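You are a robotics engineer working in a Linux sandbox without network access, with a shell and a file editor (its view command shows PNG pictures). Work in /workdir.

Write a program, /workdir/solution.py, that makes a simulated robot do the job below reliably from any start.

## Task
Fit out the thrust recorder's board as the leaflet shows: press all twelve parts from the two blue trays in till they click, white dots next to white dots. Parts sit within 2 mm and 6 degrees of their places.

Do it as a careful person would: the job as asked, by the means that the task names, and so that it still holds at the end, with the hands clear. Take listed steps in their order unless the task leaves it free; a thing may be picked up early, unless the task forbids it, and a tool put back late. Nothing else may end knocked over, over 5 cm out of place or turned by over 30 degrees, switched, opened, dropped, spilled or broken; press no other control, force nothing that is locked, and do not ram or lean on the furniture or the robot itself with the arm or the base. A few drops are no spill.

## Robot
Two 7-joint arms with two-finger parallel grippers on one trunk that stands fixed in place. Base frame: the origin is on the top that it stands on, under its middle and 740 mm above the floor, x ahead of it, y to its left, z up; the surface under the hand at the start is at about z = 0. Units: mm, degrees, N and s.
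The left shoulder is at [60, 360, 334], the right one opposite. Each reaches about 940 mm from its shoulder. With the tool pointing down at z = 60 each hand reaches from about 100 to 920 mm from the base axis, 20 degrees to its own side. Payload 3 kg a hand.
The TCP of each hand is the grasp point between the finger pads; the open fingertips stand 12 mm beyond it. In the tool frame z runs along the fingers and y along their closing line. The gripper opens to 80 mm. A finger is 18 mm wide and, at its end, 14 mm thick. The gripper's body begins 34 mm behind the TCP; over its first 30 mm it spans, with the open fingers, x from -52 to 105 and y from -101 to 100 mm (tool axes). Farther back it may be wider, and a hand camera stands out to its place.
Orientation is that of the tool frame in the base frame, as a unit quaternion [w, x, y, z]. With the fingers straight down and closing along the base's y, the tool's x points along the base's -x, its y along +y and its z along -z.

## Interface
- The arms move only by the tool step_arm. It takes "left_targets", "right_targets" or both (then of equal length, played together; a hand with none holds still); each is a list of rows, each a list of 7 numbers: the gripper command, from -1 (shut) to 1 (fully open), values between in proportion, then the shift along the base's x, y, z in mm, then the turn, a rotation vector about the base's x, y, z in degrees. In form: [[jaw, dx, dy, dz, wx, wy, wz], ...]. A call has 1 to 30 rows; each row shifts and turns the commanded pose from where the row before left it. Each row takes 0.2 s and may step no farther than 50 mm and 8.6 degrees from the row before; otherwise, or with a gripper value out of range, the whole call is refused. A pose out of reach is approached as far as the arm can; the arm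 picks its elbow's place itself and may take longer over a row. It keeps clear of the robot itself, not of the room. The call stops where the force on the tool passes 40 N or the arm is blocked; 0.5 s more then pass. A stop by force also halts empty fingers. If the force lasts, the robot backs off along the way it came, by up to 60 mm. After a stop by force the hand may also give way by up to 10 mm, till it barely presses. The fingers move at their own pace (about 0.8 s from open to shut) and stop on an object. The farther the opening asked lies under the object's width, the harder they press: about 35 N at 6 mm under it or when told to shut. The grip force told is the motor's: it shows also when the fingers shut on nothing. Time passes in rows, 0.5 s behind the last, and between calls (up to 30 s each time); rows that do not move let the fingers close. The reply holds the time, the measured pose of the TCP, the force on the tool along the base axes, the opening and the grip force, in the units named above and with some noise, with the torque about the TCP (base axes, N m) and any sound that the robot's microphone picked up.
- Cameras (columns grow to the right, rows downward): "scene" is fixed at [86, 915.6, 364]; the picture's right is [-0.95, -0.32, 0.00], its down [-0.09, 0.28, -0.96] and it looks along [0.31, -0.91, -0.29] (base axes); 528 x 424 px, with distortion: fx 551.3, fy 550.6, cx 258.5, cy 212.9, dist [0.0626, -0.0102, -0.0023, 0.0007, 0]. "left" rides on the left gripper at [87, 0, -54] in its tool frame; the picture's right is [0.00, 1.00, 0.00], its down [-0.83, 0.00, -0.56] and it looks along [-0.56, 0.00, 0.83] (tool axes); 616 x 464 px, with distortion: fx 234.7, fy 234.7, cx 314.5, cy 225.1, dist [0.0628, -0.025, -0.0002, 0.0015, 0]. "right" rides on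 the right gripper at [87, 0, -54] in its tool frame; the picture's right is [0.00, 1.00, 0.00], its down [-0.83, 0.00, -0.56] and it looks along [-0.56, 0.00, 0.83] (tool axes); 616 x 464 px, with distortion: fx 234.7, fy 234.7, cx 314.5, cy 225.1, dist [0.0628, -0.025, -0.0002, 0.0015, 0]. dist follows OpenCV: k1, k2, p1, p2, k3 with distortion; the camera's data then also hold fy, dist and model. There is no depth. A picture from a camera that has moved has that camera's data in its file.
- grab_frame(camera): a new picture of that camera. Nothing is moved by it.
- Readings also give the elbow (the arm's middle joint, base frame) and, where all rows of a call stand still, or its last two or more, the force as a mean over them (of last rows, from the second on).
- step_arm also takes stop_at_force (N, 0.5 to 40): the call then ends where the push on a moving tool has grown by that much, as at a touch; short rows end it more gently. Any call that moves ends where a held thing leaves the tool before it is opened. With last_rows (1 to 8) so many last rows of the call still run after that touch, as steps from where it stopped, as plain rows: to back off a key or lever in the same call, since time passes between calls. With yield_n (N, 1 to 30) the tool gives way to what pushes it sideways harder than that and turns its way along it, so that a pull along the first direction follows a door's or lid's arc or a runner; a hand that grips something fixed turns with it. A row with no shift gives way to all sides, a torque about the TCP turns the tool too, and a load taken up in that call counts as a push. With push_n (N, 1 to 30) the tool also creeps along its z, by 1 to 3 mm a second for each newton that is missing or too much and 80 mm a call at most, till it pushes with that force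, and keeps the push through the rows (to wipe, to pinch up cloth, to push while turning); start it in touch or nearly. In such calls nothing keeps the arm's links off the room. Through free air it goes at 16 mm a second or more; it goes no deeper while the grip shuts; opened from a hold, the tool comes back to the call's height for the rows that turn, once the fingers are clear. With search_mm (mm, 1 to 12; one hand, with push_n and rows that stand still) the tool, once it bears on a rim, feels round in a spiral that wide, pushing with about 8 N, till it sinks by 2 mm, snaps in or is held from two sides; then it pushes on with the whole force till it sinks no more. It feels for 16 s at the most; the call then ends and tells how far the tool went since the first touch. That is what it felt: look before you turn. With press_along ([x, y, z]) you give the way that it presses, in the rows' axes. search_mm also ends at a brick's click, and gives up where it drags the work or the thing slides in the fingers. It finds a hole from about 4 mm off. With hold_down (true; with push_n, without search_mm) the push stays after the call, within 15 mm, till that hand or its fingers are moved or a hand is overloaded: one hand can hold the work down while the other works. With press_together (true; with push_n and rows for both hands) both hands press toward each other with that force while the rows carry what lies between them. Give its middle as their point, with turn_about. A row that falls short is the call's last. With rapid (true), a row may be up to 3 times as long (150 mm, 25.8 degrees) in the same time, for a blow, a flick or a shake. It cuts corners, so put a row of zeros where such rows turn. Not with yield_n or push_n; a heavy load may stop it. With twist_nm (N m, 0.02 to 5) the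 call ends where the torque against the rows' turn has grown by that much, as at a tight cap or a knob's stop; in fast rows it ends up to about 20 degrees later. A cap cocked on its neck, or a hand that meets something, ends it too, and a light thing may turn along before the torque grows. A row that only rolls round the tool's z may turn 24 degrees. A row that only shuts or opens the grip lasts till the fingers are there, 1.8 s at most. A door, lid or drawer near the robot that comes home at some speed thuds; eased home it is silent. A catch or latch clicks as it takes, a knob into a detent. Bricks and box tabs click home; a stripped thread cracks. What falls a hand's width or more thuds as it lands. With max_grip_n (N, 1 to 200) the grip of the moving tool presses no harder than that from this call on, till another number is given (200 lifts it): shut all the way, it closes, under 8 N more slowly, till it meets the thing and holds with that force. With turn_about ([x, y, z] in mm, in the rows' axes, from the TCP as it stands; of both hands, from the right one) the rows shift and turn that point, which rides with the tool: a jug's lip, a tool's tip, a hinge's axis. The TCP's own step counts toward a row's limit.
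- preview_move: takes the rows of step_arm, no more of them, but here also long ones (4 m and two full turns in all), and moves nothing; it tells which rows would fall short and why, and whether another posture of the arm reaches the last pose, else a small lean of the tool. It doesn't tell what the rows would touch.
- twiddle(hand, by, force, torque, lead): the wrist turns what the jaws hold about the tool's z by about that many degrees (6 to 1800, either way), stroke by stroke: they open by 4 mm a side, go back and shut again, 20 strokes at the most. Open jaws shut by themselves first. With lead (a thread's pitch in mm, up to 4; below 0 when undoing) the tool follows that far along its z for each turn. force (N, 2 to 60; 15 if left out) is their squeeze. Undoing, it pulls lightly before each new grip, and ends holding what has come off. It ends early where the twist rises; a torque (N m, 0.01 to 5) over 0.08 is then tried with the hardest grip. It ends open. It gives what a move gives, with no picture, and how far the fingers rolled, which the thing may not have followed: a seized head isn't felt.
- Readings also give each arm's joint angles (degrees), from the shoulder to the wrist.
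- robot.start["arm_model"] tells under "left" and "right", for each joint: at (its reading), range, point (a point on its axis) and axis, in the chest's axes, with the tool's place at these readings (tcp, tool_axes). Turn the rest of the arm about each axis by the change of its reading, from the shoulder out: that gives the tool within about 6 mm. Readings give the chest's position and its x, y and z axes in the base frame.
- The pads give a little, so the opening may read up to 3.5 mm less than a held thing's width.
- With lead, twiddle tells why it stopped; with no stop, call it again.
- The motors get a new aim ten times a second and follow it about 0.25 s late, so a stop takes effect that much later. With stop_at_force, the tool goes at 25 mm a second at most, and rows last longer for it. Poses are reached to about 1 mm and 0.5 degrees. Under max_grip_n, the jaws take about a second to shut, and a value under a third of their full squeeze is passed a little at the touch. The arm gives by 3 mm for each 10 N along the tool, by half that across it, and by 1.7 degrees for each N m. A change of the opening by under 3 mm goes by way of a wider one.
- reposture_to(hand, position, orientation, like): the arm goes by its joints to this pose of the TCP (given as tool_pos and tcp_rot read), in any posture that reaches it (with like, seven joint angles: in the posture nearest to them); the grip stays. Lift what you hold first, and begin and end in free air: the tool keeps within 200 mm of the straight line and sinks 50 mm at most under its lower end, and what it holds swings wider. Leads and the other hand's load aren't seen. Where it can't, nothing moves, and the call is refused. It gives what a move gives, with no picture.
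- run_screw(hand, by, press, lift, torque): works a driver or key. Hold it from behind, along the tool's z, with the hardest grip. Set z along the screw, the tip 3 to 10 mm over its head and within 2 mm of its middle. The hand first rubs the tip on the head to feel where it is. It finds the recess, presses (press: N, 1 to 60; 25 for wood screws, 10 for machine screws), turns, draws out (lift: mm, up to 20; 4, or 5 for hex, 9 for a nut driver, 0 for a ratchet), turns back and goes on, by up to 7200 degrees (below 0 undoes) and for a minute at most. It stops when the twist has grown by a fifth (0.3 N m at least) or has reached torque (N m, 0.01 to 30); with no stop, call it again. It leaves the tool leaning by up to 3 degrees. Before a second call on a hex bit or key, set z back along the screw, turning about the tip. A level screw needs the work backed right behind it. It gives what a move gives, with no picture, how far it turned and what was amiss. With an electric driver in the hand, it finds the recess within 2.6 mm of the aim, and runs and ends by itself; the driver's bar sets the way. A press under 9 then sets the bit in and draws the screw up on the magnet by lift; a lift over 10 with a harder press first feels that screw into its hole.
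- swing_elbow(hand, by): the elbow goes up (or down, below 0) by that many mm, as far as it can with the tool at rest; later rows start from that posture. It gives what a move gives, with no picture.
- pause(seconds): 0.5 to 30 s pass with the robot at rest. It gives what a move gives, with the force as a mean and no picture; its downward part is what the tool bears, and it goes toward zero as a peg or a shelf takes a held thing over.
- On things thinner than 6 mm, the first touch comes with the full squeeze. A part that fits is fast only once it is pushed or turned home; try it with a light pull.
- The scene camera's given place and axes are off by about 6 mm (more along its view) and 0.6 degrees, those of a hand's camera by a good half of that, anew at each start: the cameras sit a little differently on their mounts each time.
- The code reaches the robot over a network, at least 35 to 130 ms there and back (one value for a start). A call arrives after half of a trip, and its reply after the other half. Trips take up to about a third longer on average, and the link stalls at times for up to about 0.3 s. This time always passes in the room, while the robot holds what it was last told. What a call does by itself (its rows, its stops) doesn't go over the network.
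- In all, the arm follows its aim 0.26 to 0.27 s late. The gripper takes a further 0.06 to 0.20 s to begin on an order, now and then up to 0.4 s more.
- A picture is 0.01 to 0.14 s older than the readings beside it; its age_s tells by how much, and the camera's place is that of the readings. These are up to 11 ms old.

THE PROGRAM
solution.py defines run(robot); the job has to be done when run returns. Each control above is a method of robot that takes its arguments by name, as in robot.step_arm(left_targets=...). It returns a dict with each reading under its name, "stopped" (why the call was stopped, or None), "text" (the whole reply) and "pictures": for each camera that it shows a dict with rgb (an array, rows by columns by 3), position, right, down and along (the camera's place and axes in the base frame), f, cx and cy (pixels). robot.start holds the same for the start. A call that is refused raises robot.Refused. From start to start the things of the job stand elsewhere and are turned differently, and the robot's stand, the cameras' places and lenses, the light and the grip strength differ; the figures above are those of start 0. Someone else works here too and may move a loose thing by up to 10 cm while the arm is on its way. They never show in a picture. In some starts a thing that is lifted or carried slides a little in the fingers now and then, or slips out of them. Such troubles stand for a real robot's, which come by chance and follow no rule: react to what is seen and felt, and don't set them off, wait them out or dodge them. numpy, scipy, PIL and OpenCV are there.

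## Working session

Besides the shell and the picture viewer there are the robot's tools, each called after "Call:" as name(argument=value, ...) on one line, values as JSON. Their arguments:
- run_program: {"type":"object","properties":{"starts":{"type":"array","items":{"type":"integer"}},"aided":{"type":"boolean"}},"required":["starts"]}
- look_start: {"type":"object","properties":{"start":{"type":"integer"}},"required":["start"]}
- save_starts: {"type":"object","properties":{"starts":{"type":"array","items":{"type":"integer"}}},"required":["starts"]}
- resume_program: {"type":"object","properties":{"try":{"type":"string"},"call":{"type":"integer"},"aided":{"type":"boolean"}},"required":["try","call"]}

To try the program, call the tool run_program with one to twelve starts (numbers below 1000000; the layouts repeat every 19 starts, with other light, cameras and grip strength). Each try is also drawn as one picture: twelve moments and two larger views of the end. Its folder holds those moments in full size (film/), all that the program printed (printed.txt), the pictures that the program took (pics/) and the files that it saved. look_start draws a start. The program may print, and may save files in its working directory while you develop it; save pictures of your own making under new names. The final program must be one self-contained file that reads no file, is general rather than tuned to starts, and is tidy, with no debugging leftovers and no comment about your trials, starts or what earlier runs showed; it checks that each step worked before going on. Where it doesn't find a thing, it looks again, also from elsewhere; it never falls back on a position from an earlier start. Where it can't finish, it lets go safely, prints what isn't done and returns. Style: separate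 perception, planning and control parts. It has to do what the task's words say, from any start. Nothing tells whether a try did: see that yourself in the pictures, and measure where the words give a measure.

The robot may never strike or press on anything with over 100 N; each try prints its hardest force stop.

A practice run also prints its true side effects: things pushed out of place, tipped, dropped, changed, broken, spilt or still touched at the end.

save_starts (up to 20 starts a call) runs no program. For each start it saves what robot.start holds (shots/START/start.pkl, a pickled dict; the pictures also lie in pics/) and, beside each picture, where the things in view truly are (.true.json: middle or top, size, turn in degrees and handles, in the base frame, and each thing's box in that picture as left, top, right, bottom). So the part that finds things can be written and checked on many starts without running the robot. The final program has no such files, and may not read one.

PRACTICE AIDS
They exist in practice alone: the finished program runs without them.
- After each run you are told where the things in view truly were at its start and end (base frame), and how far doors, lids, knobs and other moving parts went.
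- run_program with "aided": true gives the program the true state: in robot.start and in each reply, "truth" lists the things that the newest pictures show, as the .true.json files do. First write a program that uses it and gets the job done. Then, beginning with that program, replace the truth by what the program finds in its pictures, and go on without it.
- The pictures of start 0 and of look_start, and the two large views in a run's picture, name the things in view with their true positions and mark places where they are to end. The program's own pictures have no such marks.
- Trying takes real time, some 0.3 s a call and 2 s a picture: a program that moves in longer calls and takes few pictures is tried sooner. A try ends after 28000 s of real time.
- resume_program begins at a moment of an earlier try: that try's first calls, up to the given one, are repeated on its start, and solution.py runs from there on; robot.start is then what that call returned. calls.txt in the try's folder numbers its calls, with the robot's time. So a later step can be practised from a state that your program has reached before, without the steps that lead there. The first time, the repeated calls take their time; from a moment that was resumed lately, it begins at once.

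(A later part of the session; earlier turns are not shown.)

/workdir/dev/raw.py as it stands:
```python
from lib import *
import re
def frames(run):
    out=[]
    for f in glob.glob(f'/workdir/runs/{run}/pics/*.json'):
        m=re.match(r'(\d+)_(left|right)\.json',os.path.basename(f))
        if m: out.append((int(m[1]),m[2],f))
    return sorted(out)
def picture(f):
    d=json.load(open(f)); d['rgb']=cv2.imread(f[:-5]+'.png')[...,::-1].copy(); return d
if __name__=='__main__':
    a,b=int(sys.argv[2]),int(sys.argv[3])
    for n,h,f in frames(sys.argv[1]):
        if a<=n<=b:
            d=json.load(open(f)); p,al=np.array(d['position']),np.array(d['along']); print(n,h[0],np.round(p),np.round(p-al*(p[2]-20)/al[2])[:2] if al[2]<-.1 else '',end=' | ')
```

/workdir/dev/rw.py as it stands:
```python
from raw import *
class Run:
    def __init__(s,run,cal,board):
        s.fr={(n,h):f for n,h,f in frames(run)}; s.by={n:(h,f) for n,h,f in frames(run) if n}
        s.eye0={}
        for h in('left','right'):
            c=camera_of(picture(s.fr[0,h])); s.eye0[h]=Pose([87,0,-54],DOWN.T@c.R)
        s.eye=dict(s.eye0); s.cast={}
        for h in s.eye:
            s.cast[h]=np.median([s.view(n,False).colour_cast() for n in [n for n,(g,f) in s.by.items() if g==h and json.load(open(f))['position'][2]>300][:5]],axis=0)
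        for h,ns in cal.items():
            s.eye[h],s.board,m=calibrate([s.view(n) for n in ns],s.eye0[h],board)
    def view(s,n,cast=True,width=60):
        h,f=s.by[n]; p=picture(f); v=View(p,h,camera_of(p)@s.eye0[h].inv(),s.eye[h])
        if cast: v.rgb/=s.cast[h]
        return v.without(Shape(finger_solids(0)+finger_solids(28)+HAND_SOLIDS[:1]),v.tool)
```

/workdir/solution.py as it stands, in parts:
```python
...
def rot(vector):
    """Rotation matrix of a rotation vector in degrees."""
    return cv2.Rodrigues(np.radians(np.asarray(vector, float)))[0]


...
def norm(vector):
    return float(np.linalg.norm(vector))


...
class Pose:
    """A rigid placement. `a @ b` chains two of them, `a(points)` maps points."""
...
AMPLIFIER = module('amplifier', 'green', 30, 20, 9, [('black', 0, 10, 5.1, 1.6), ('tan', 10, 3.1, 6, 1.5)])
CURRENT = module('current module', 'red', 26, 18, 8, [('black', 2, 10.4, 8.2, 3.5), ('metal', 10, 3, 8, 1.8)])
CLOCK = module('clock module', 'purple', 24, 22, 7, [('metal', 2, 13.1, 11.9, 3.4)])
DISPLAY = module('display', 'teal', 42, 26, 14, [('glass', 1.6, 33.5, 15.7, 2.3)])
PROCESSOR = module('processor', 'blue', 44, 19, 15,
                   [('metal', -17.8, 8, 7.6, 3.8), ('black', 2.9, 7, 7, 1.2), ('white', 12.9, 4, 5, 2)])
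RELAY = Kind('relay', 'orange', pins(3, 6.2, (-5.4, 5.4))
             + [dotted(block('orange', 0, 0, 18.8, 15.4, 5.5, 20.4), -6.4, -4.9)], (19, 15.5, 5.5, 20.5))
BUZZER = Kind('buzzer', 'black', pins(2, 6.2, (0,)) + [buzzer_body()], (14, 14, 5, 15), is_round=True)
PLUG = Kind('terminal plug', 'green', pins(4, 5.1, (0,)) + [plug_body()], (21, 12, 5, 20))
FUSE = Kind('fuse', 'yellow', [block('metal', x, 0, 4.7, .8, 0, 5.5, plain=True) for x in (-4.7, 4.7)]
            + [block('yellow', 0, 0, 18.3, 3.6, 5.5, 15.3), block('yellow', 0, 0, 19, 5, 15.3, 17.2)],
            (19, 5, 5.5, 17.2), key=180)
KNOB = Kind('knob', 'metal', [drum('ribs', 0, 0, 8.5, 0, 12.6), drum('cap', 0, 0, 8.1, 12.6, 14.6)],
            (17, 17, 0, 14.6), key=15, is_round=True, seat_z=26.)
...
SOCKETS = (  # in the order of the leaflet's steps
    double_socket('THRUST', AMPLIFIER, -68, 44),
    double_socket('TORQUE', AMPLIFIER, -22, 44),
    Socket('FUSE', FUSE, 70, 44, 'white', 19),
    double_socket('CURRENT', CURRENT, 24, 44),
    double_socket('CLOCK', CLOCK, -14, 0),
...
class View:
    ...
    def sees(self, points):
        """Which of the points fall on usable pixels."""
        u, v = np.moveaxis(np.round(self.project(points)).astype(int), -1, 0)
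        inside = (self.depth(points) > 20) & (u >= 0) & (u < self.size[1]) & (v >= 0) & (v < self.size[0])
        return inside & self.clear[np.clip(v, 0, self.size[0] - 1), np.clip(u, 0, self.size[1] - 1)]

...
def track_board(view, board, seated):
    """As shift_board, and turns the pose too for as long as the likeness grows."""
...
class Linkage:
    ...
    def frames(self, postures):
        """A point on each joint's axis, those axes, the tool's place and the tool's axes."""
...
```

Call:
run_program(starts=[390,388,381,383,385,386,387,389,395,407,409,403])

```text
start 390: the program ran to its end; ended at 1469 s after 1215 calls; force stops 0; side effects: none; picture: runs/033_start390/film.png
truly, at the start (base frame, mm): recorder carrier board middle [392.0, -9.0, 18.0], turned -87.0 degrees; blue processor module middle [210.0, 84.0, 6.0], turned 123.0 degrees; green amplifier module middle [256.0, 26.0, 5.0], turned -88.0 degrees; green amplifier module middle [387.0, -353.0, 9.0], turned 147.0 degrees; red current module middle [358.0, -215.0, 10.0], turned 84.0 degrees; purple clock module middle [395.0, 249.0, 10.0], turned -103.0 degrees; teal display module middle [516.0, 289.0, 6.0], turned -28.0 degrees; orange relay middle [289.0, -264.0, 14.0], turned -20.0 degrees; black buzzer middle [293.0, 339.0, 12.0], turned 67.0 degrees; yellow fuse middle [216.0, -193.0, 9.0], turned 10.0 degrees; green terminal plug middle [234.0, -229.0, 6.0], turned -146.0 degrees; green terminal plug middle [275.0, 239.0, 10.0], turned 96.0 degrees; silver menu knob middle [325.0, -172.0, 12.0], turned -168.0 degrees; thrust recorder leaflet middle [615.0, 26.0, 133.0], turned -92.0 degrees; blue module tray middle [365.0, 245.0, 7.0], turned -90.0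 degrees; blue parts tray middle [365.0, -265.0, 7.0], turned -90.0 degrees
truly, at the end (base frame, mm): recorder carrier board middle [365.0, -23.0, 18.0], turned -86.0 degrees; blue processor module middle [361.0, 43.0, 27.0], turned -87.0 degrees; green amplifier module middle [408.0, 2.0, 25.0], turned -87.0 degrees; green amplifier module middle [405.0, 48.0, 26.0], turned -86.0 degrees; red current module middle [411.0, -44.0, 26.0], turned -87.0 degrees; purple clock module middle [364.0, -9.0, 27.0], turned -86.0 degrees; teal display module middle [317.0, 34.0, 25.0], turned -86.0 degrees; orange relay middle [367.0, -53.0, 30.0], turned -86.0 degrees; black buzzer middle [321.0, -20.0, 27.0], turned -86.0 degrees; yellow fuse middle [413.0, -90.0, 28.0], turned 94.0 degrees; green terminal plug middle [370.0, -97.0, 30.0], turned -87.0 degrees; green terminal plug middle [326.0, -100.0, 30.0], turned -87.0 degrees; silver menu knob middle [323.0, -59.0, 32.0], turned -158.0 degrees
CLOCK: the clock module slipped out of the left hand
CLOCK: the left hand did not get where it was sent (stopped (left hand): the held thing left the tool; the commanded pose is now the measured one)
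all twelve parts are in

start 388: the program ran to its end; ended at 1635 s after 1370 calls; force stops 0; side effects: none; picture: runs/033_start388/film.png
truly, at the start (base frame, mm): recorder carrier board middle [362.0, -73.0, 18.0], turned -94.0 degrees; blue processor module middle [186.0, 6.0, 6.0], turned -170.0 degrees; green amplifier module middle [380.0, 281.0, 9.0], turned -108.0 degrees; green amplifier module middle [280.0, -238.0, 9.0], turned -177.0 degrees; red current module middle [452.0, -415.0, 6.0], turned 56.0 degrees; purple clock module middle [199.0, -143.0, 6.0], turned -53.0 degrees; teal display module middle [107.0, 161.0, 6.0], turned -23.0 degrees; orange relay middle [398.0, -274.0, 14.0], turned 116.0 degrees; black buzzer middle [245.0, 112.0, 12.0], turned 43.0 degrees; yellow fuse middle [220.0, -227.0, 6.0], turned -80.0 degrees; green terminal plug middle [180.0, -241.0, 6.0], turned 67.0 degrees; green terminal plug middle [176.0, -58.0, 6.0], turned -143.0 degrees; silver menu knob middle [488.0, -365.0, 8.0], turned 175.0 degrees; thrust recorder leaflet middle [563.0, -96.0, 133.0], turned -92.0 degrees; blue parts tray middle [315.0, -315.0, 7.0], turned -90.0 degrees; yellow duster middle [291.0, -644.0, 17.0]
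truly, at the end (base frame, mm): recorder carrier board middle [362.0, -73.0, 18.0], turned -94.0 degrees; blue processor module middle [367.0, -7.0, 26.0], turned -94.0 degrees; green amplifier module middle [408.0, -54.0, 25.0], turned -94.0 degrees; green amplifier module middle [411.0, -8.0, 25.0], turned -93.0 degrees; red current module middle [405.0, -100.0, 26.0], turned -94.0 degrees; purple clock module middle [363.0, -59.0, 26.0], turned -94.0 degrees; teal display module middle [323.0, -10.0, 26.0], turned -94.0 degrees; orange relay middle [360.0, -103.0, 30.0], turned -94.0 degrees; black buzzer middle [319.0, -64.0, 27.0], turned -93.0 degrees; yellow fuse middle [401.0, -145.0, 28.0], turned -94.0 degrees; green terminal plug middle [313.0, -144.0, 30.0], turned -94.0 degrees; green terminal plug middle [357.0, -146.0, 30.0], turned -94.0 degrees; silver menu knob middle [316.0, -103.0, 32.0], turned -140.0 degrees
POWER: the terminal plug does not go in as it is held
all twelve parts are in

start 381: the program ran to its end; ended at 1477 s after 1212 calls; force stops 0; side effects: none; picture: runs/033_start381/film.png
truly, at the start (base frame, mm): recorder carrier board middle [338.0, -80.0, 18.0], turned -3.0 degrees; blue processor module middle [278.0, 114.0, 10.0], turned -102.0 degrees; green amplifier module middle [323.0, 277.0, 9.0], turned -118.0 degrees; green amplifier module middle [450.0, -302.0, 9.0], turned 127.0 degrees; red current module middle [352.0, -407.0, 10.0], turned 108.0 degrees; purple clock module middle [312.0, 345.0, 6.0], turned -42.0 degrees; teal display module middle [200.0, 267.0, 6.0], turned 146.0 degrees; orange relay middle [238.0, -359.0, 10.0], turned 2.0 degrees; black buzzer middle [462.0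, 286.0, 11.0], turned -166.0 degrees; yellow fuse middle [478.0, -59.0, 9.0], turned -121.0 degrees; green terminal plug middle [271.0, 45.0, 6.0], turned -155.0 degrees; green terminal plug middle [316.0, 190.0, 10.0], turned 34.0 degrees; silver menu knob middle [275.0, -305.0, 12.0], turned -3.0 degrees; thrust recorder leaflet middle [611.0, -32.0, 133.0], turned -91.0 degrees; blue parts tray middle [365.0, -315.0, 7.0], turned -90.0 degrees; blue module tray middle [365.0, 195.0, 7.0], turned -90.0 degrees
truly, at the end (base frame, mm): recorder carrier board middle [338.0, -80.0, 18.0], turned -3.0 degrees; blue processor module middle [272.0, -77.0, 26.0], turned -3.0 degrees; green amplifier module middle [272.0, -33.0, 25.0], turned -3.0 degrees; green amplifier module middle [319.0, -35.0, 25.0], turned -3.0 degrees; red current module middle [364.0, -38.0, 26.0], turned -4.0 degrees; purple clock module middle [324.0, -80.0, 26.0], turned -3.0 degrees; teal display module middle [276.0, -121.0, 26.0], turned -3.0 degrees; orange relay middle [368.0, -82.0, 30.0], turned -3.0 degrees; black buzzer middle [330.0, -124.0, 27.0], turned -3.0 degrees; yellow fuse middle [411.0, -40.0, 28.0], turned -3.0 degrees; green terminal plug middle [410.0, -128.0, 30.0], turned -3.0 degrees; green terminal plug middle [412.0, -84.0, 30.0], turned -4.0 degrees; silver menu knob middle [369.0, -126.0, 32.0], turned 39.0 degrees
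all twelve parts are in

start 383: the program ran to its end; ended at 1276 s after 1065 calls; force stops 0; side effects: none; picture: runs/033_start383/film.png
truly, at the start (base frame, mm): recorder carrier board middle [338.0, -72.0, 18.0], turned -84.0 degrees; blue processor module middle [395.0, 181.0, 10.0], turned 170.0 degrees; green amplifier module middle [234.0, 228.0, 9.0], turned -22.0 degrees; green amplifier module middle [198.0, -191.0, 5.0], turned 54.0 degrees; red current module middle [265.0, -320.0, 10.0], turned 71.0 degrees; purple clock module middle [177.0, -41.0, 6.0], turned -10.0 degrees; teal display module middle [196.0, 45.0, 6.0], turned -4.0 degrees; orange relay middle [202.0, -82.0, 10.0], turned -176.0 degrees; black buzzer middle [412.0, 235.0, 12.0], turned 136.0 degrees; yellow fuse middle [268.0, -440.0, 9.0], turned -127.0 degrees; green terminal plug middle [171.0, -12.0, 6.0], turned 7.0 degrees; green terminal plug middle [308.0, 211.0, 10.0], turned 18.0 degrees; silver menu knob middle [266.0, -394.0, 12.0], turned -158.0 degrees; thrust recorder leaflet middle [560.0, -58.0, 133.0], turned -89.0 degrees; blue parts tray middle [315.0, -315.0, 7.0], turned -90.0 degrees; yellow duster middle [291.0, -644.0, 17.0]
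truly, at the end (base frame, mm): recorder carrier board middle [338.0, -72.0, 18.0], turned -84.0 degrees; blue processor module middle [331.0, -7.0, 27.0], turned -84.0 degrees; green amplifier module middle [374.0, 1.0, 26.0], turned -84.0 degrees; green amplifier module middle [379.0, -45.0, 25.0], turned -83.0 degrees; red current module middle [384.0, -91.0, 26.0], turned -84.0 degrees; purple clock module middle [336.0, -58.0, 26.0], turned -83.0 degrees; teal display module middle [288.0, -18.0, 26.0], turned -84.0 degrees; orange relay middle [341.0, -102.0, 31.0], turned -84.0 degrees; black buzzer middle [294.0, -71.0, 27.0], turned -84.0 degrees; yellow fuse middle [389.0, -137.0, 28.0], turned -83.0 degrees; green terminal plug middle [346.0, -146.0, 30.0], turned -83.0 degrees; green terminal plug middle [302.0, -151.0, 30.0], turned -84.0 degrees; silver menu knob middle [298.0, -110.0, 32.0], turned -141.0 degrees
RELAY: the relay slipped out of the left hand
all twelve parts are in

start 385: the program ran to its end; ended at 1500 s after 1245 calls; force stops 1, the hardest at 40 N; side effects: none; picture: runs/033_start385/film.png
truly, at the start (base frame, mm): recorder carrier board middle [378.0, -159.0, 18.0], turned -69.0 degrees; blue processor module middle [120.0, 144.0, 6.0], turned -59.0 degrees; green amplifier module middle [319.0, 100.0, 9.0], turned -105.0 degrees; green amplifier module middle [175.0, -250.0, 5.0], turned -15.0 degrees; red current module middle [178.0, -341.0, 6.0], turned -148.0 degrees; purple clock module middle [322.0, 5.0, 10.0], turned -124.0 degrees; teal display module middle [161.0, 18.0, 6.0], turned -15.0 degrees; orange relay middle [212.0, -195.0, 10.0], turned 6.0 degrees; black buzzer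 middle [426.0, 60.0, 12.0], turned -66.0 degrees; yellow fuse middle [397.0, -405.0, 6.0], turned 136.0 degrees; green terminal plug middle [207.0, -82.0, 6.0], turned 66.0 degrees; green terminal plug middle [416.0, 25.0, 10.0], turned -48.0 degrees; silver menu knob middle [418.0, -354.0, 12.0], turned -91.0 degrees; thrust recorder leaflet middle [602.0, -140.0, 133.0], turned -89.0 degrees; blue parts tray middle [360.0, -432.0, 7.0], turned -89.0 degrees; yellow duster middle [341.0, -744.0, 17.0]
truly, at the end (base frame, mm): recorder carrier board middle [378.0, -159.0, 18.0], turned -69.0 degrees; blue processor module middle [354.0, -97.0, 26.0], turned -69.0 degrees; green amplifier module middle [395.0, -79.0, 25.0], turned -69.0 degrees; green amplifier module middle [411.0, -123.0, 25.0], turned -69.0 degrees; red current module middle [428.0, -166.0, 26.0], turned -70.0 degrees; purple clock module middle [373.0, -145.0, 26.0], turned -70.0 degrees; teal display module middle [315.0, -118.0, 26.0], turned -69.0 degrees; orange relay middle [389.0, -187.0, 30.0], turned -70.0 degrees; black buzzer middle [335.0, -169.0, 27.0], turned -71.0 degrees; yellow fuse middle [444.0, -209.0, 28.0], turned -69.0 degrees; green terminal plug middle [363.0, -244.0, 30.0], turned -70.0 degrees; green terminal plug middle [404.0, -228.0, 30.0], turned -70.0 degrees; silver menu knob middle [348.0, -205.0, 32.0], turned -68.0 degrees
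POWER: the terminal plug slipped out of the right hand
POWER: the right hand did not get where it was sent (stopped in row 1 (right hand): the held thing left the tool; the commanded pose is now the measured one)
all twelve parts are in

start 386: the program ran to its end; ended at 1308 s after 1075 calls; force stops 0; side effects: none; picture: runs/033_start386/film.png
truly, at the start (base frame, mm): recorder carrier board middle [258.0, 40.0, 18.0], turned -92.0 degrees; blue processor module middle [342.0, 212.0, 10.0], turned 28.0 degrees; green amplifier module middle [422.0, 415.0, 5.0], turned 135.0 degrees; green amplifier module middle [465.0, -221.0, 5.0], turned 131.0 degrees; red current module middle [264.0, -127.0, 10.0], turned -14.0 degrees; purple clock module middle [384.0, 134.0, 6.0], turned 87.0 degrees; teal display module middle [322.0, 295.0, 10.0], turned 153.0 degrees; orange relay middle [389.0, -79.0, 10.0], turned 137.0 degrees; black buzzer middle [412.0, 332.0, 8.0], turned 88.0 degrees; yellow fuse middle [231.0, -296.0, 6.0], turned 124.0 degrees; green terminal plug middle [321.0, -176.0, 10.0], turned 11.0 degrees; green terminal plug middle [231.0, 351.0, 10.0], turned 153.0 degrees; silver menu knob middle [339.0, -312.0, 12.0], turned 57.0 degrees; thrust recorder leaflet middle [515.0, 40.0, 133.0], turned -90.0 degrees; blue parts tray middle [265.0, -215.0, 7.0], turned -90.0 degrees; yellow duster middle [241.0, -544.0, 17.0]
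truly, at the end (base frame, mm): recorder carrier board middle [257.0, 41.0, 18.0], turned -92.0 degrees; blue processor module middle [260.0, 107.0, 27.0], turned -92.0 degrees; green amplifier module middle [304.0, 107.0, 25.0], turned -92.0 degrees; green amplifier module middle [302.0, 61.0, 26.0], turned -92.0 degrees; red current module middle [300.0, 15.0, 26.0], turned -93.0 degrees; purple clock module middle [258.0, 55.0, 26.0], turned -92.0 degrees; teal display module middle [216.0, 102.0, 26.0], turned -92.0 degrees; orange relay middle [256.0, 10.0, 30.0], turned -92.0 degrees; black buzzer middle [214.0, 48.0, 27.0], turned -92.0 degrees; yellow fuse middle [298.0, -31.0, 28.0], turned 88.0 degrees; green terminal plug middle [210.0, -31.0, 30.0], turned -92.0 degrees; green terminal plug middle [254.0, -34.0, 30.0], turned -93.0 degrees; silver menu knob middle [212.0, 9.0, 32.0], turned 121.0 degrees
all twelve parts are in

start 387: the program ran to its end; ended at 1443 s after 1125 calls; force stops 0; side effects: none; picture: runs/033_start387/film.png
truly, at the start (base frame, mm): recorder carrier board middle [351.0, -65.0, 18.0], turned -86.0 degrees; blue processor module middle [472.0, -73.0, 6.0], turned 96.0 degrees; green amplifier module middle [206.0, -31.0, 5.0], turned -90.0 degrees; green amplifier module middle [463.0, 32.0, 5.0], turned -104.0 degrees; red current module middle [320.0, -225.0, 10.0], turned 60.0 degrees; purple clock module middle [278.0, 279.0, 10.0], turned 71.0 degrees; teal display module middle [170.0, 195.0, 6.0], turned 59.0 degrees; orange relay middle [220.0, -456.0, 10.0], turned 21.0 degrees; black buzzer middle [246.0, 82.0, 8.0], turned -143.0 degrees; yellow fuse middle [502.0, -363.0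, 9.0], turned -56.0 degrees; green terminal plug middle [235.0, -285.0, 6.0], turned 110.0 degrees; green terminal plug middle [497.0, 227.0, 6.0], turned -166.0 degrees; silver menu knob middle [241.0, -390.0, 8.0], turned 132.0 degrees; thrust recorder leaflet middle [611.0, -67.0, 133.0], turned -91.0 degrees; blue parts tray middle [365.0, -315.0, 7.0], turned -90.0 degrees; blue module tray middle [365.0, 195.0, 7.0], turned -90.0 degrees
truly, at the end (base frame, mm): recorder carrier board middle [351.0, -65.0, 18.0], turned -86.0 degrees; blue processor module middle [346.0, 1.0, 26.0], turned -87.0 degrees; green amplifier module middle [389.0, 7.0, 25.0], turned -86.0 degrees; green amplifier module middle [393.0, -40.0, 25.0], turned -86.0 degrees; red current module middle [396.0, -86.0, 26.0], turned -86.0 degrees; purple clock module middle [350.0, -51.0, 26.0], turned -86.0 degrees; teal display module middle [302.0, -8.0, 25.0], turned -86.0 degrees; orange relay middle [353.0, -95.0, 30.0], turned -86.0 degrees; black buzzer middle [306.0, -62.0, 27.0], turned -86.0 degrees; yellow fuse middle [400.0, -132.0, 28.0], turned 93.0 degrees; green terminal plug middle [312.0, -142.0, 30.0], turned -85.0 degrees; green terminal plug middle [356.0, -138.0, 30.0], turned -85.0 degrees; silver menu knob middle [309.0, -101.0, 32.0], turned 149.0 degrees
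FUSE: the fuse is not seen where it was
all twelve parts are in

start 389: the program ran to its end; ended at 1526 s after 1235 calls; force stops 1, the hardest at 40 N; side effects: none; picture: runs/033_start389/film.png
truly, at the start (base frame, mm): recorder carrier board middle [324.0, 49.0, 18.0], turned -92.0 degrees; blue processor module middle [389.0, 264.0, 10.0], turned 24.0 degrees; green amplifier module middle [210.0, 145.0, 5.0], turned 47.0 degrees; green amplifier module middle [238.0, -195.0, 9.0], turned -129.0 degrees; red current module middle [167.0, -28.0, 6.0], turned 2.0 degrees; purple clock module middle [156.0, 301.0, 6.0], turned 87.0 degrees; teal display module middle [140.0, 188.0, 6.0], turned 164.0 degrees; orange relay middle [455.0, -254.0, 10.0], turned 107.0 degrees; black buzzer middle [253.0, 336.0, 12.0], turned -71.0 degrees; yellow fuse middle [195.0, -255.0, 9.0], turned -14.0 degrees; green terminal plug middle [337.0, -344.0, 6.0], turned 88.0 degrees; green terminal plug middle [312.0, 351.0, 10.0], turned 139.0 degrees; silver menu knob middle [312.0, -172.0, 12.0], turned -167.0 degrees; thrust recorder leaflet middle [558.0, 70.0, 133.0], turned -92.0 degrees; blue parts tray middle [315.0, -215.0, 7.0], turned -90.0 degrees; yellow duster middle [291.0, -544.0, 17.0]
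truly, at the end (base frame, mm): recorder carrier board middle [324.0, 49.0, 18.0], turned -92.0 degrees; blue processor module middle [327.0, 114.0, 26.0], turned -92.0 degrees; green amplifier module middle [369.0, 69.0, 26.0], turned -92.0 degrees; green amplifier module middle [371.0, 115.0, 26.0], turned -92.0 degrees; red current module middle [367.0, 23.0, 26.0], turned -93.0 degrees; purple clock module middle [325.0, 63.0, 26.0], turned -92.0 degrees; teal display module middle [283.0, 111.0, 25.0], turned -92.0 degrees; orange relay middle [323.0, 19.0, 30.0], turned -92.0 degrees; black buzzer middle [280.0, 57.0, 27.0], turned -92.0 degrees; yellow fuse middle [365.0, -23.0, 28.0], turned -92.0 degrees; green terminal plug middle [277.0, -24.0, 30.0], turned -93.0 degrees; green terminal plug middle [321.0, -26.0, 30.0], turned -93.0 degrees; silver menu knob middle [279.0, 18.0, 32.0], turned -158.0 degrees
FUSE: the fuse is not seen where it was
all twelve parts are in

start 395: the program ran to its end; ended at 1429 s after 1188 calls; force stops 1, the hardest at 40 N; side effects: none; picture: runs/033_start395/film.png
truly, at the start (base frame, mm): recorder carrier board middle [362.0, 103.0, 18.0], turned -6.0 degrees; blue processor module middle [300.0, 439.0, 10.0], turned 50.0 degrees; green amplifier module middle [520.0, 413.0, 5.0], turned -9.0 degrees; green amplifier module middle [388.0, -133.0, 9.0], turned 176.0 degrees; red current module middle [381.0, -51.0, 10.0], turned -76.0 degrees; purple clock module middle [310.0, 242.0, 6.0], turned -75.0 degrees; teal display module middle [464.0, 233.0, 6.0], turned 21.0 degrees; orange relay middle [501.0, -144.0, 10.0], turned 97.0 degrees; black buzzer middle [248.0, 483.0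, 8.0], turned 41.0 degrees; yellow fuse middle [278.0, -60.0, 6.0], turned -57.0 degrees; green terminal plug middle [351.0, -193.0, 10.0], turned 37.0 degrees; green terminal plug middle [222.0, 245.0, 6.0], turned 141.0 degrees; silver menu knob middle [315.0, -262.0, 8.0], turned 140.0 degrees; thrust recorder leaflet middle [615.0, 140.0, 133.0], turned -90.0 degrees; blue parts tray middle [365.0, -115.0, 7.0], turned -90.0 degrees; yellow duster middle [341.0, -444.0, 17.0]
truly, at the end (base frame, mm): recorder carrier board middle [361.0, 103.0, 18.0], turned -6.0 degrees; blue processor module middle [296.0, 110.0, 27.0], turned -6.0 degrees; green amplifier module middle [344.0, 149.0, 25.0], turned -6.0 degrees; green amplifier module middle [299.0, 154.0, 25.0], turned -6.0 degrees; red current module middle [390.0, 144.0, 26.0], turned -6.0 degrees; purple clock module middle [348.0, 104.0, 27.0], turned -6.0 degrees; teal display module middle [297.0, 65.0, 26.0], turned -6.0 degrees; orange relay middle [391.0, 100.0, 30.0], turned -6.0 degrees; black buzzer middle [351.0, 60.0, 27.0], turned -4.0 degrees; yellow fuse middle [436.0, 139.0, 28.0], turned -6.0 degrees; green terminal plug middle [434.0, 95.0, 30.0], turned -7.0 degrees; green terminal plug middle [431.0, 51.0, 30.0], turned -6.0 degrees; silver menu knob middle [389.0, 56.0, 32.0], turned 159.0 degrees
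all twelve parts are in

start 407: the program ran to its end; ended at 1485 s after 1208 calls; force stops 0; side effects: none; picture: runs/033_start407/film.png
truly, at the start (base frame, mm): recorder carrier board middle [362.0, -73.0, 18.0], turned -94.0 degrees; blue processor module middle [186.0, 6.0, 6.0], turned -170.0 degrees; green amplifier module middle [280.0, -238.0, 9.0], turned -177.0 degrees; red current module middle [452.0, -415.0, 6.0], turned 56.0 degrees; purple clock module middle [199.0, -143.0, 6.0], turned -53.0 degrees; teal display module middle [107.0, 161.0, 6.0], turned -23.0 degrees; orange relay middle [398.0, -274.0, 14.0], turned 116.0 degrees; black buzzer middle [245.0, 112.0, 12.0], turned 43.0 degrees; yellow fuse middle [220.0, -227.0, 6.0], turned -80.0 degrees; green terminal plug middle [180.0, -241.0, 6.0], turned 67.0 degrees; green terminal plug middle [176.0, -58.0, 6.0], turned -143.0 degrees; silver menu knob middle [488.0, -365.0, 8.0], turned 175.0 degrees; thrust recorder leaflet middle [563.0, -96.0, 133.0], turned -92.0 degrees; yellow duster middle [291.0, -644.0, 17.0]; blue parts tray middle [315.0, -315.0, 7.0], turned -90.0 degrees; blue module tray middle [315.0, 195.0, 7.0], turned -90.0 degrees
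truly, at the end (base frame, mm): recorder carrier board middle [362.0, -73.0, 18.0], turned -94.0 degrees; blue processor module middle [367.0, -8.0, 26.0], turned -94.0 degrees; green amplifier module middle [408.0, -54.0, 25.0], turned -94.0 degrees; green amplifier module middle [411.0, -8.0, 25.0], turned -94.0 degrees; red current module middle [404.0, -100.0, 26.0], turned -94.0 degrees; purple clock module middle [363.0, -59.0, 26.0], turned -94.0 degrees; teal display module middle [322.0, -10.0, 26.0], turned -94.0 degrees; orange relay middle [360.0, -103.0, 30.0], turned -93.0 degrees; black buzzer middle [319.0, -64.0, 27.0], turned -96.0 degrees; yellow fuse middle [401.0, -146.0, 28.0], turned -93.0 degrees; green terminal plug middle [313.0, -144.0, 30.0], turned -94.0 degrees; green terminal plug middle [357.0, -147.0, 30.0], turned -94.0 degrees; silver menu knob middle [316.0, -103.0, 32.0], turned -145.0 degrees
THRUST: the amplifier is not seen where it was
all twelve parts are in

start 409: the program ran to its end; ended at 1201 s after 968 calls; force stops 0; side effects: none; picture: runs/033_start409/film.png
truly, at the start (base frame, mm): recorder carrier board middle [392.0, -9.0, 18.0], turned -87.0 degrees; blue processor module middle [210.0, 83.0, 6.0], turned 123.0 degrees; green amplifier module middle [256.0, 26.0, 5.0], turned -88.0 degrees; green amplifier module middle [387.0, -354.0, 9.0], turned 147.0 degrees; red current module middle [358.0, -215.0, 10.0], turned 84.0 degrees; purple clock module middle [395.0, 249.0, 10.0], turned -103.0 degrees; teal display module middle [516.0, 289.0, 6.0], turned -28.0 degrees; orange relay middle [289.0, -264.0, 14.0], turned -21.0 degrees; black buzzer middle [293.0, 339.0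, 12.0], turned 67.0 degrees; yellow fuse middle [216.0, -194.0, 9.0], turned 10.0 degrees; green terminal plug middle [233.0, -230.0, 6.0], turned -146.0 degrees; green terminal plug middle [275.0, 239.0, 10.0], turned 96.0 degrees; silver menu knob middle [325.0, -172.0, 12.0], turned -168.0 degrees; thrust recorder leaflet middle [615.0, 25.0, 133.0], turned -92.0 degrees; blue parts tray middle [365.0, -265.0, 7.0], turned -90.0 degrees; yellow duster middle [341.0, -594.0, 17.0]
truly, at the end (base frame, mm): recorder carrier board middle [365.0, -25.0, 18.0], turned -87.0 degrees; blue processor module middle [362.0, 41.0, 26.0], turned -87.0 degrees; green amplifier module middle [408.0, 0.0, 25.0], turned -87.0 degrees; green amplifier module middle [406.0, 45.0, 25.0], turned -87.0 degrees; red current module middle [411.0, -46.0, 26.0], turned -87.0 degrees; purple clock module middle [365.0, -11.0, 26.0], turned -87.0 degrees; teal display module middle [318.0, 32.0, 26.0], turned -87.0 degrees; orange relay middle [367.0, -55.0, 30.0], turned -87.0 degrees; black buzzer middle [321.0, -21.0, 27.0], turned -87.0 degrees; yellow fuse middle [413.0, -93.0, 28.0], turned 93.0 degrees; green terminal plug middle [369.0, -99.0, 30.0], turned -87.0 degrees; green terminal plug middle [326.0, -102.0, 30.0], turned -87.0 degrees; silver menu knob middle [323.0, -60.0, 32.0], turned -166.0 degrees
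all twelve parts are in

start 403: the program ran to its end; ended at 1432 s after 1187 calls; force stops 0; side effects: none; picture: runs/033_start403/film.png
truly, at the start (base frame, mm): recorder carrier board middle [365.0, 40.0, 18.0], turned -90.0 degrees; blue processor module middle [193.0, 234.0, 6.0], turned -140.0 degrees; green amplifier module middle [268.0, 385.0, 9.0], turned 90.0 degrees; green amplifier module middle [488.0, -297.0, 5.0], turned 93.0 degrees; red current module middle [409.0, -274.0, 10.0], turned 164.0 degrees; purple clock module middle [297.0, 264.0, 12.0], turned -40.0 degrees; teal display module middle [432.0, 220.0, 10.0], turned -65.0 degrees; orange relay middle [467.0, 128.0, 10.0], turned 34.0 degrees; black buzzer middle [380.0, 173.0, 8.0], turned 66.0 degrees; yellow fuse middle [398.0, -164.0, 6.0], turned 75.0 degrees; green terminal plug middle [389.0, -341.0, 6.0], turned -3.0 degrees; thrust recorder leaflet middle [606.0, 20.0, 133.0], turned -90.0 degrees; blue parts tray middle [365.0, -215.0, 7.0], turned -90.0 degrees; blue module tray middle [365.0, 295.0, 7.0], turned -90.0 degrees; yellow duster middle [341.0, -544.0, 17.0]
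truly, at the end (base frame, mm): recorder carrier board middle [365.0, 40.0, 18.0], turned -90.0 degrees; blue processor module middle [365.0, 107.0, 26.0], turned -90.0 degrees; green amplifier module middle [409.0, 109.0, 25.0], turned -90.0 degrees; green amplifier module middle [409.0, 63.0, 25.0], turned -90.0 degrees; red current module middle [409.0, 17.0, 26.0], turned -90.0 degrees; purple clock module middle [365.0, 54.0, 26.0], turned -90.0 degrees; teal display module middle [321.0, 100.0, 25.0], turned -90.0 degrees; orange relay middle [365.0, 10.0, 30.0], turned -90.0 degrees; black buzzer middle [321.0, 46.0, 27.0], turned -91.0 degrees; yellow fuse middle [409.0, -30.0, 28.0], turned 90.0 degrees; green terminal plug middle [321.0, -34.0, 30.0], turned -90.0 degrees; green terminal plug middle [365.0, -34.0, 30.0], turned -90.0 degrees; silver menu knob middle [321.0, 7.0, 32.0], turned 106.0 degrees
all twelve parts are in
```

```bash
cd /workdir; cp -r src src033; cp solution.py dev/solution033.py; cd dev; cat > t_end.py <<'E'
from lib import *
K=[PROCESSOR,AMPLIFIER,AMPLIFIER,CURRENT,CLOCK,DISPLAY,RELAY,BUZZER,FUSE,PLUG,PLUG,KNOB]
D={390:"365 -23 -86;361 43 27 -87;408 2 25 -87;405 48 26 -86;411 -44 26 -87;364 -9 27 -86;317 34 25 -86;367 -53 30 -86;321 -20 27 -86;413 -90 28 94;370 -97 30 -87;326 -100 30 -87;323 -59 32 -158",
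388:"362 -73 -94;367 -7 26 -94;408 -54 25 -94;411 -8 25 -93;405 -100 26 -94;363 -59 26 -94;323 -10 26 -94;360 -103 30 -94;319 -64 27 -93;401 -145 28 -94;313 -144 30 -94;357 -146 30 -94;316 -103 32 -140",
381:"338 -80 -3;272 -77 26 -3;272 -33 25 -3;319 -35 25 -3;364 -38 26 -4;324 -80 26 -3;276 -121 26 -3;368 -82 30 -3;330 -124 27 -3;411 -40 28 -3;410 -128 30 -3;412 -84 30 -4;369 -126 32 39",
383:"338 -72 -84;331 -7 27 -84;374 1 26 -84;379 -45 25 -83;384 -91 26 -84;336 -58 26 -83;288 -18 26 -84;341 -102 31 -84;294 -71 27 -84;389 -137 28 -83;346 -146 30 -83;302 -151 30 -84;298 -110 32 -141",
385:"378 -159 -69;354 -97 26 -69;395 -79 25 -69;411 -123 25 -69;428 -166 26 -70;373 -145 26 -70;315 -118 26 -69;389 -187 30 -70;335 -169 27 -71;444 -209 28 -69;363 -244 30 -70;404 -228 30 -70;348 -205 32 -68",
386:"257 41 -92;260 107 27 -92;304 107 25 -92;302 61 26 -92;300 15 26 -93;258 55 26 -92;216 102 26 -92;256 10 30 -92;214 48 27 -92;298 -31 28 88;210 -31 30 -92;254 -34 30 -93;212 9 32 121",
387:"351 -65 -86;346 1 26 -87;389 7 25 -86;393 -40 25 -86;396 -86 26 -86;350 -51 26 -86;302 -8 25 -86;353 -95 30 -86;306 -62 27 -86;400 -132 28 93;312 -142 30 -85;356 -138 30 -85;309 -101 32 149",
389:"324 49 -92;327 114 26 -92;369 69 26 -92;371 115 26 -92;367 23 26 -93;325 63 26 -92;283 111 25 -92;323 19 30 -92;280 57 27 -92;365 -23 28 -92;277 -24 30 -93;321 -26 30 -93;279 18 32 -158",
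395:"361 103 -6;296 110 27 -6;344 149 25 -6;299 154 25 -6;390 144 26 -6;348 104 27 -6;297 65 26 -6;391 100 30 -6;351 60 27 -4;436 139 28 -6;434 95 30 -7;431 51 30 -6;389 56 32 159",
407:"362 -73 -94;367 -8 26 -94;408 -54 25 -94;411 -8 25 -94;404 -100 26 -94;363 -59 26 -94;322 -10 26 -94;360 -103 30 -93;319 -64 27 -96;401 -146 28 -93;313 -144 30 -94;357 -147 30 -94;316 -103 32 -145",
409:"365 -25 -87;362 41 26 -87;408 0 25 -87;406 45 25 -87;411 -46 26 -87;365 -11 26 -87;318 32 26 -87;367 -55 30 -87;321 -21 27 -87;413 -93 28 93;369 -99 30 -87;326 -102 30 -87;323 -60 32 -166",
403:"365 40 -90;365 107 26 -90;409 109 25 -90;409 63 25 -90;409 17 26 -90;365 54 26 -90;321 100 25 -90;365 10 30 -90;321 46 27 -91;409 -30 28 90;321 -34 30 -90;365 -34 30 -90;321 7 32 106"}
for s,t in D.items():
    b,*P=[list(map(float,x.split())) for x in t.split(';')]; B=Pose([*b[:2],0],rot(Z*b[2])); E=[]; used=set()
    for k,p in zip(K,P):
        d,so=min(((p[:3]-(B@q.seat)(k.shape.middle),q) for q in SOCKETS if q.kind is k),key=lambda x:norm(x[0])); used.add(so.label)
        E.append((norm(d[:2]),abs(d[2]),0 if k is KNOB else abs((p[3]-b[2]+k.key/2)%k.key-k.key/2)))
    print(s,len(used),'sockets; worst xy, z, turn',np.max(E,0))
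E
export OMP_NUM_THREADS=1; python3 t_end.py
cat > t409.py <<'E'
from rw import *
for run in ('033_start409','033_start390'):
    R=Run(run,{},None); last=None
    for n,h,f in frames(run):
        if not n or n>520: continue
        v=R.view(n); 
        if not v.sees(np.array([[380,-15,18.]]))[0] or norm((v.camera.p-[380,-15,18])[:2])>130: continue
        l=[track_board(v,Pose([*p,0],rot(Z*-87)),[])[0] for p in((392,-9),(365,-24))]
        print(n,h[0],'old' if l[0]>l[1] else 'NEW',end='; ')
    print()
E
python3 t409.py
```

```text
390 12 sockets; worst xy, z, turn [0.86 1.3  1.  ]
388 12 sockets; worst xy, z, turn [0.9 1.3 1. ]
381 12 sockets; worst xy, z, turn [0.84 1.3  1.  ]
383 12 sockets; worst xy, z, turn [1.07 1.3  1.  ]
385 12 sockets; worst xy, z, turn [0.94 1.3  2.  ]
386 12 sockets; worst xy, z, turn [1.13 1.3  1.  ]
387 12 sockets; worst xy, z, turn [1.59 1.3  1.  ]
389 12 sockets; worst xy, z, turn [1.19 1.3  1.  ]
395 12 sockets; worst xy, z, turn [1.12 1.3  2.  ]
407 12 sockets; worst xy, z, turn [0.93 1.3  2.  ]
409 12 sockets; worst xy, z, turn [1.33 1.3  0.  ]
403 12 sockets; worst xy, z, turn [1.  1.3 1. ]
14 l NEW; 22 r old; 27 r NEW; 30 r NEW; 37 r NEW; 41 r old; 47 r NEW; 51 r NEW; 67 r NEW; 71 r NEW; 81 r NEW; 85 r old; 92 r NEW; 95 r NEW; 115 l NEW; 119 l NEW; 125 l NEW; 129 l NEW; 135 l NEW; 139 l NEW; 158 l NEW; 178 r NEW; 263 r NEW; 277 r NEW; 291 r NEW; 307 r NEW; 326 r NEW; 362 l NEW; 374 r NEW; 471 r NEW; 506 l NEW; 
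15 l old; 23 r old; 28 r NEW; 31 r NEW; 38 r NEW; 41 r NEW; 48 r NEW; 51 r NEW; 67 r NEW; 72 r NEW; 82 r NEW; 85 r NEW; 92 r NEW; 96 r NEW; 115 l NEW; 119 l NEW; 125 l NEW; 129 l NEW; 135 l NEW; 139 l NEW; 158 l NEW; 179 r NEW; 261 r NEW; 277 r NEW; 305 r NEW; 320 r NEW; 361 l NEW; 371 r NEW; 478 r NEW; 519 l NEW; 
```

View /workdir/runs/033_start409/film.png

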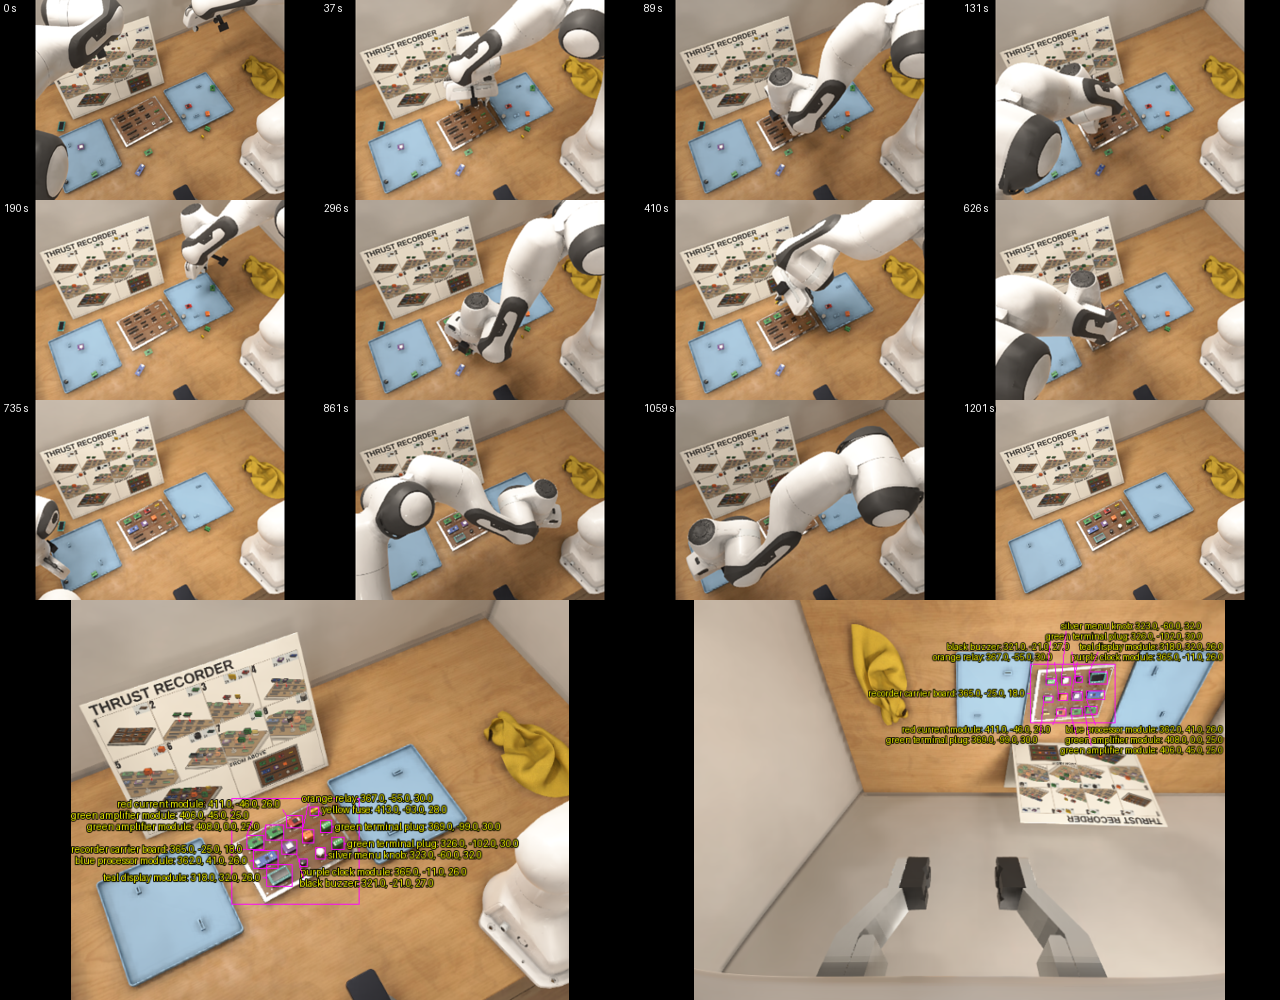

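```bash
cd /workdir; sed -n 1,32p solution.py; grep -n -i "open(\|pickle\|truth\|debug\|todo\|trial\|import " solution.py; python3 - <<'E'
import ast,re,collections
src=open('/workdir/solution.py').read(); t=ast.parse(src); W=collections.Counter(re.findall(r'\w+',src))
names={n.name for n in ast.walk(t) if isinstance(n,(ast.FunctionDef,ast.ClassDef))}|{n.id for n in ast.walk(t) if isinstance(n,ast.Name) and isinstance(n.ctx,ast.Store)}|{n.attr for n in ast.walk(t) if isinstance(n,ast.Attribute) and isinstance(n.ctx,ast.Store)}
print('unused:',[n for n in names if W[n]<2])
E
cmp solution.py dev/solution033.py && echo same
```

```text
"""Fits out the thrust recorder's board: finds the twelve parts, turns them pins-down and presses them in.

The file has four parts: knowledge of the things, perception, planning and control. Units are mm, degrees and N.
"""
import collections
import copy
import functools
import itertools

import cv2
import numpy as np
from scipy.optimize import least_squares
from scipy.spatial.transform import Rotation

# ======================================================================================================================
# Geometry
# ======================================================================================================================

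X, Y, Z = np.eye(3)


def first(pair):
    return pair[0]


def rot(vector):
    """Rotation matrix of a rotation vector in degrees."""
    return cv2.Rodrigues(np.radians(np.asarray(vector, float)))[0]


def rotvec(matrix):
    """Rotation vector, in degrees, of a rotation matrix."""
5:import collections
6:import copy
7:import functools
8:import itertools
10:import cv2
11:import numpy as np
12:from scipy.optimize import least_squares
13:from scipy.spatial.transform import Rotation
unused: ['__call__', '__add__', '__matmul__', 'run']
same
```

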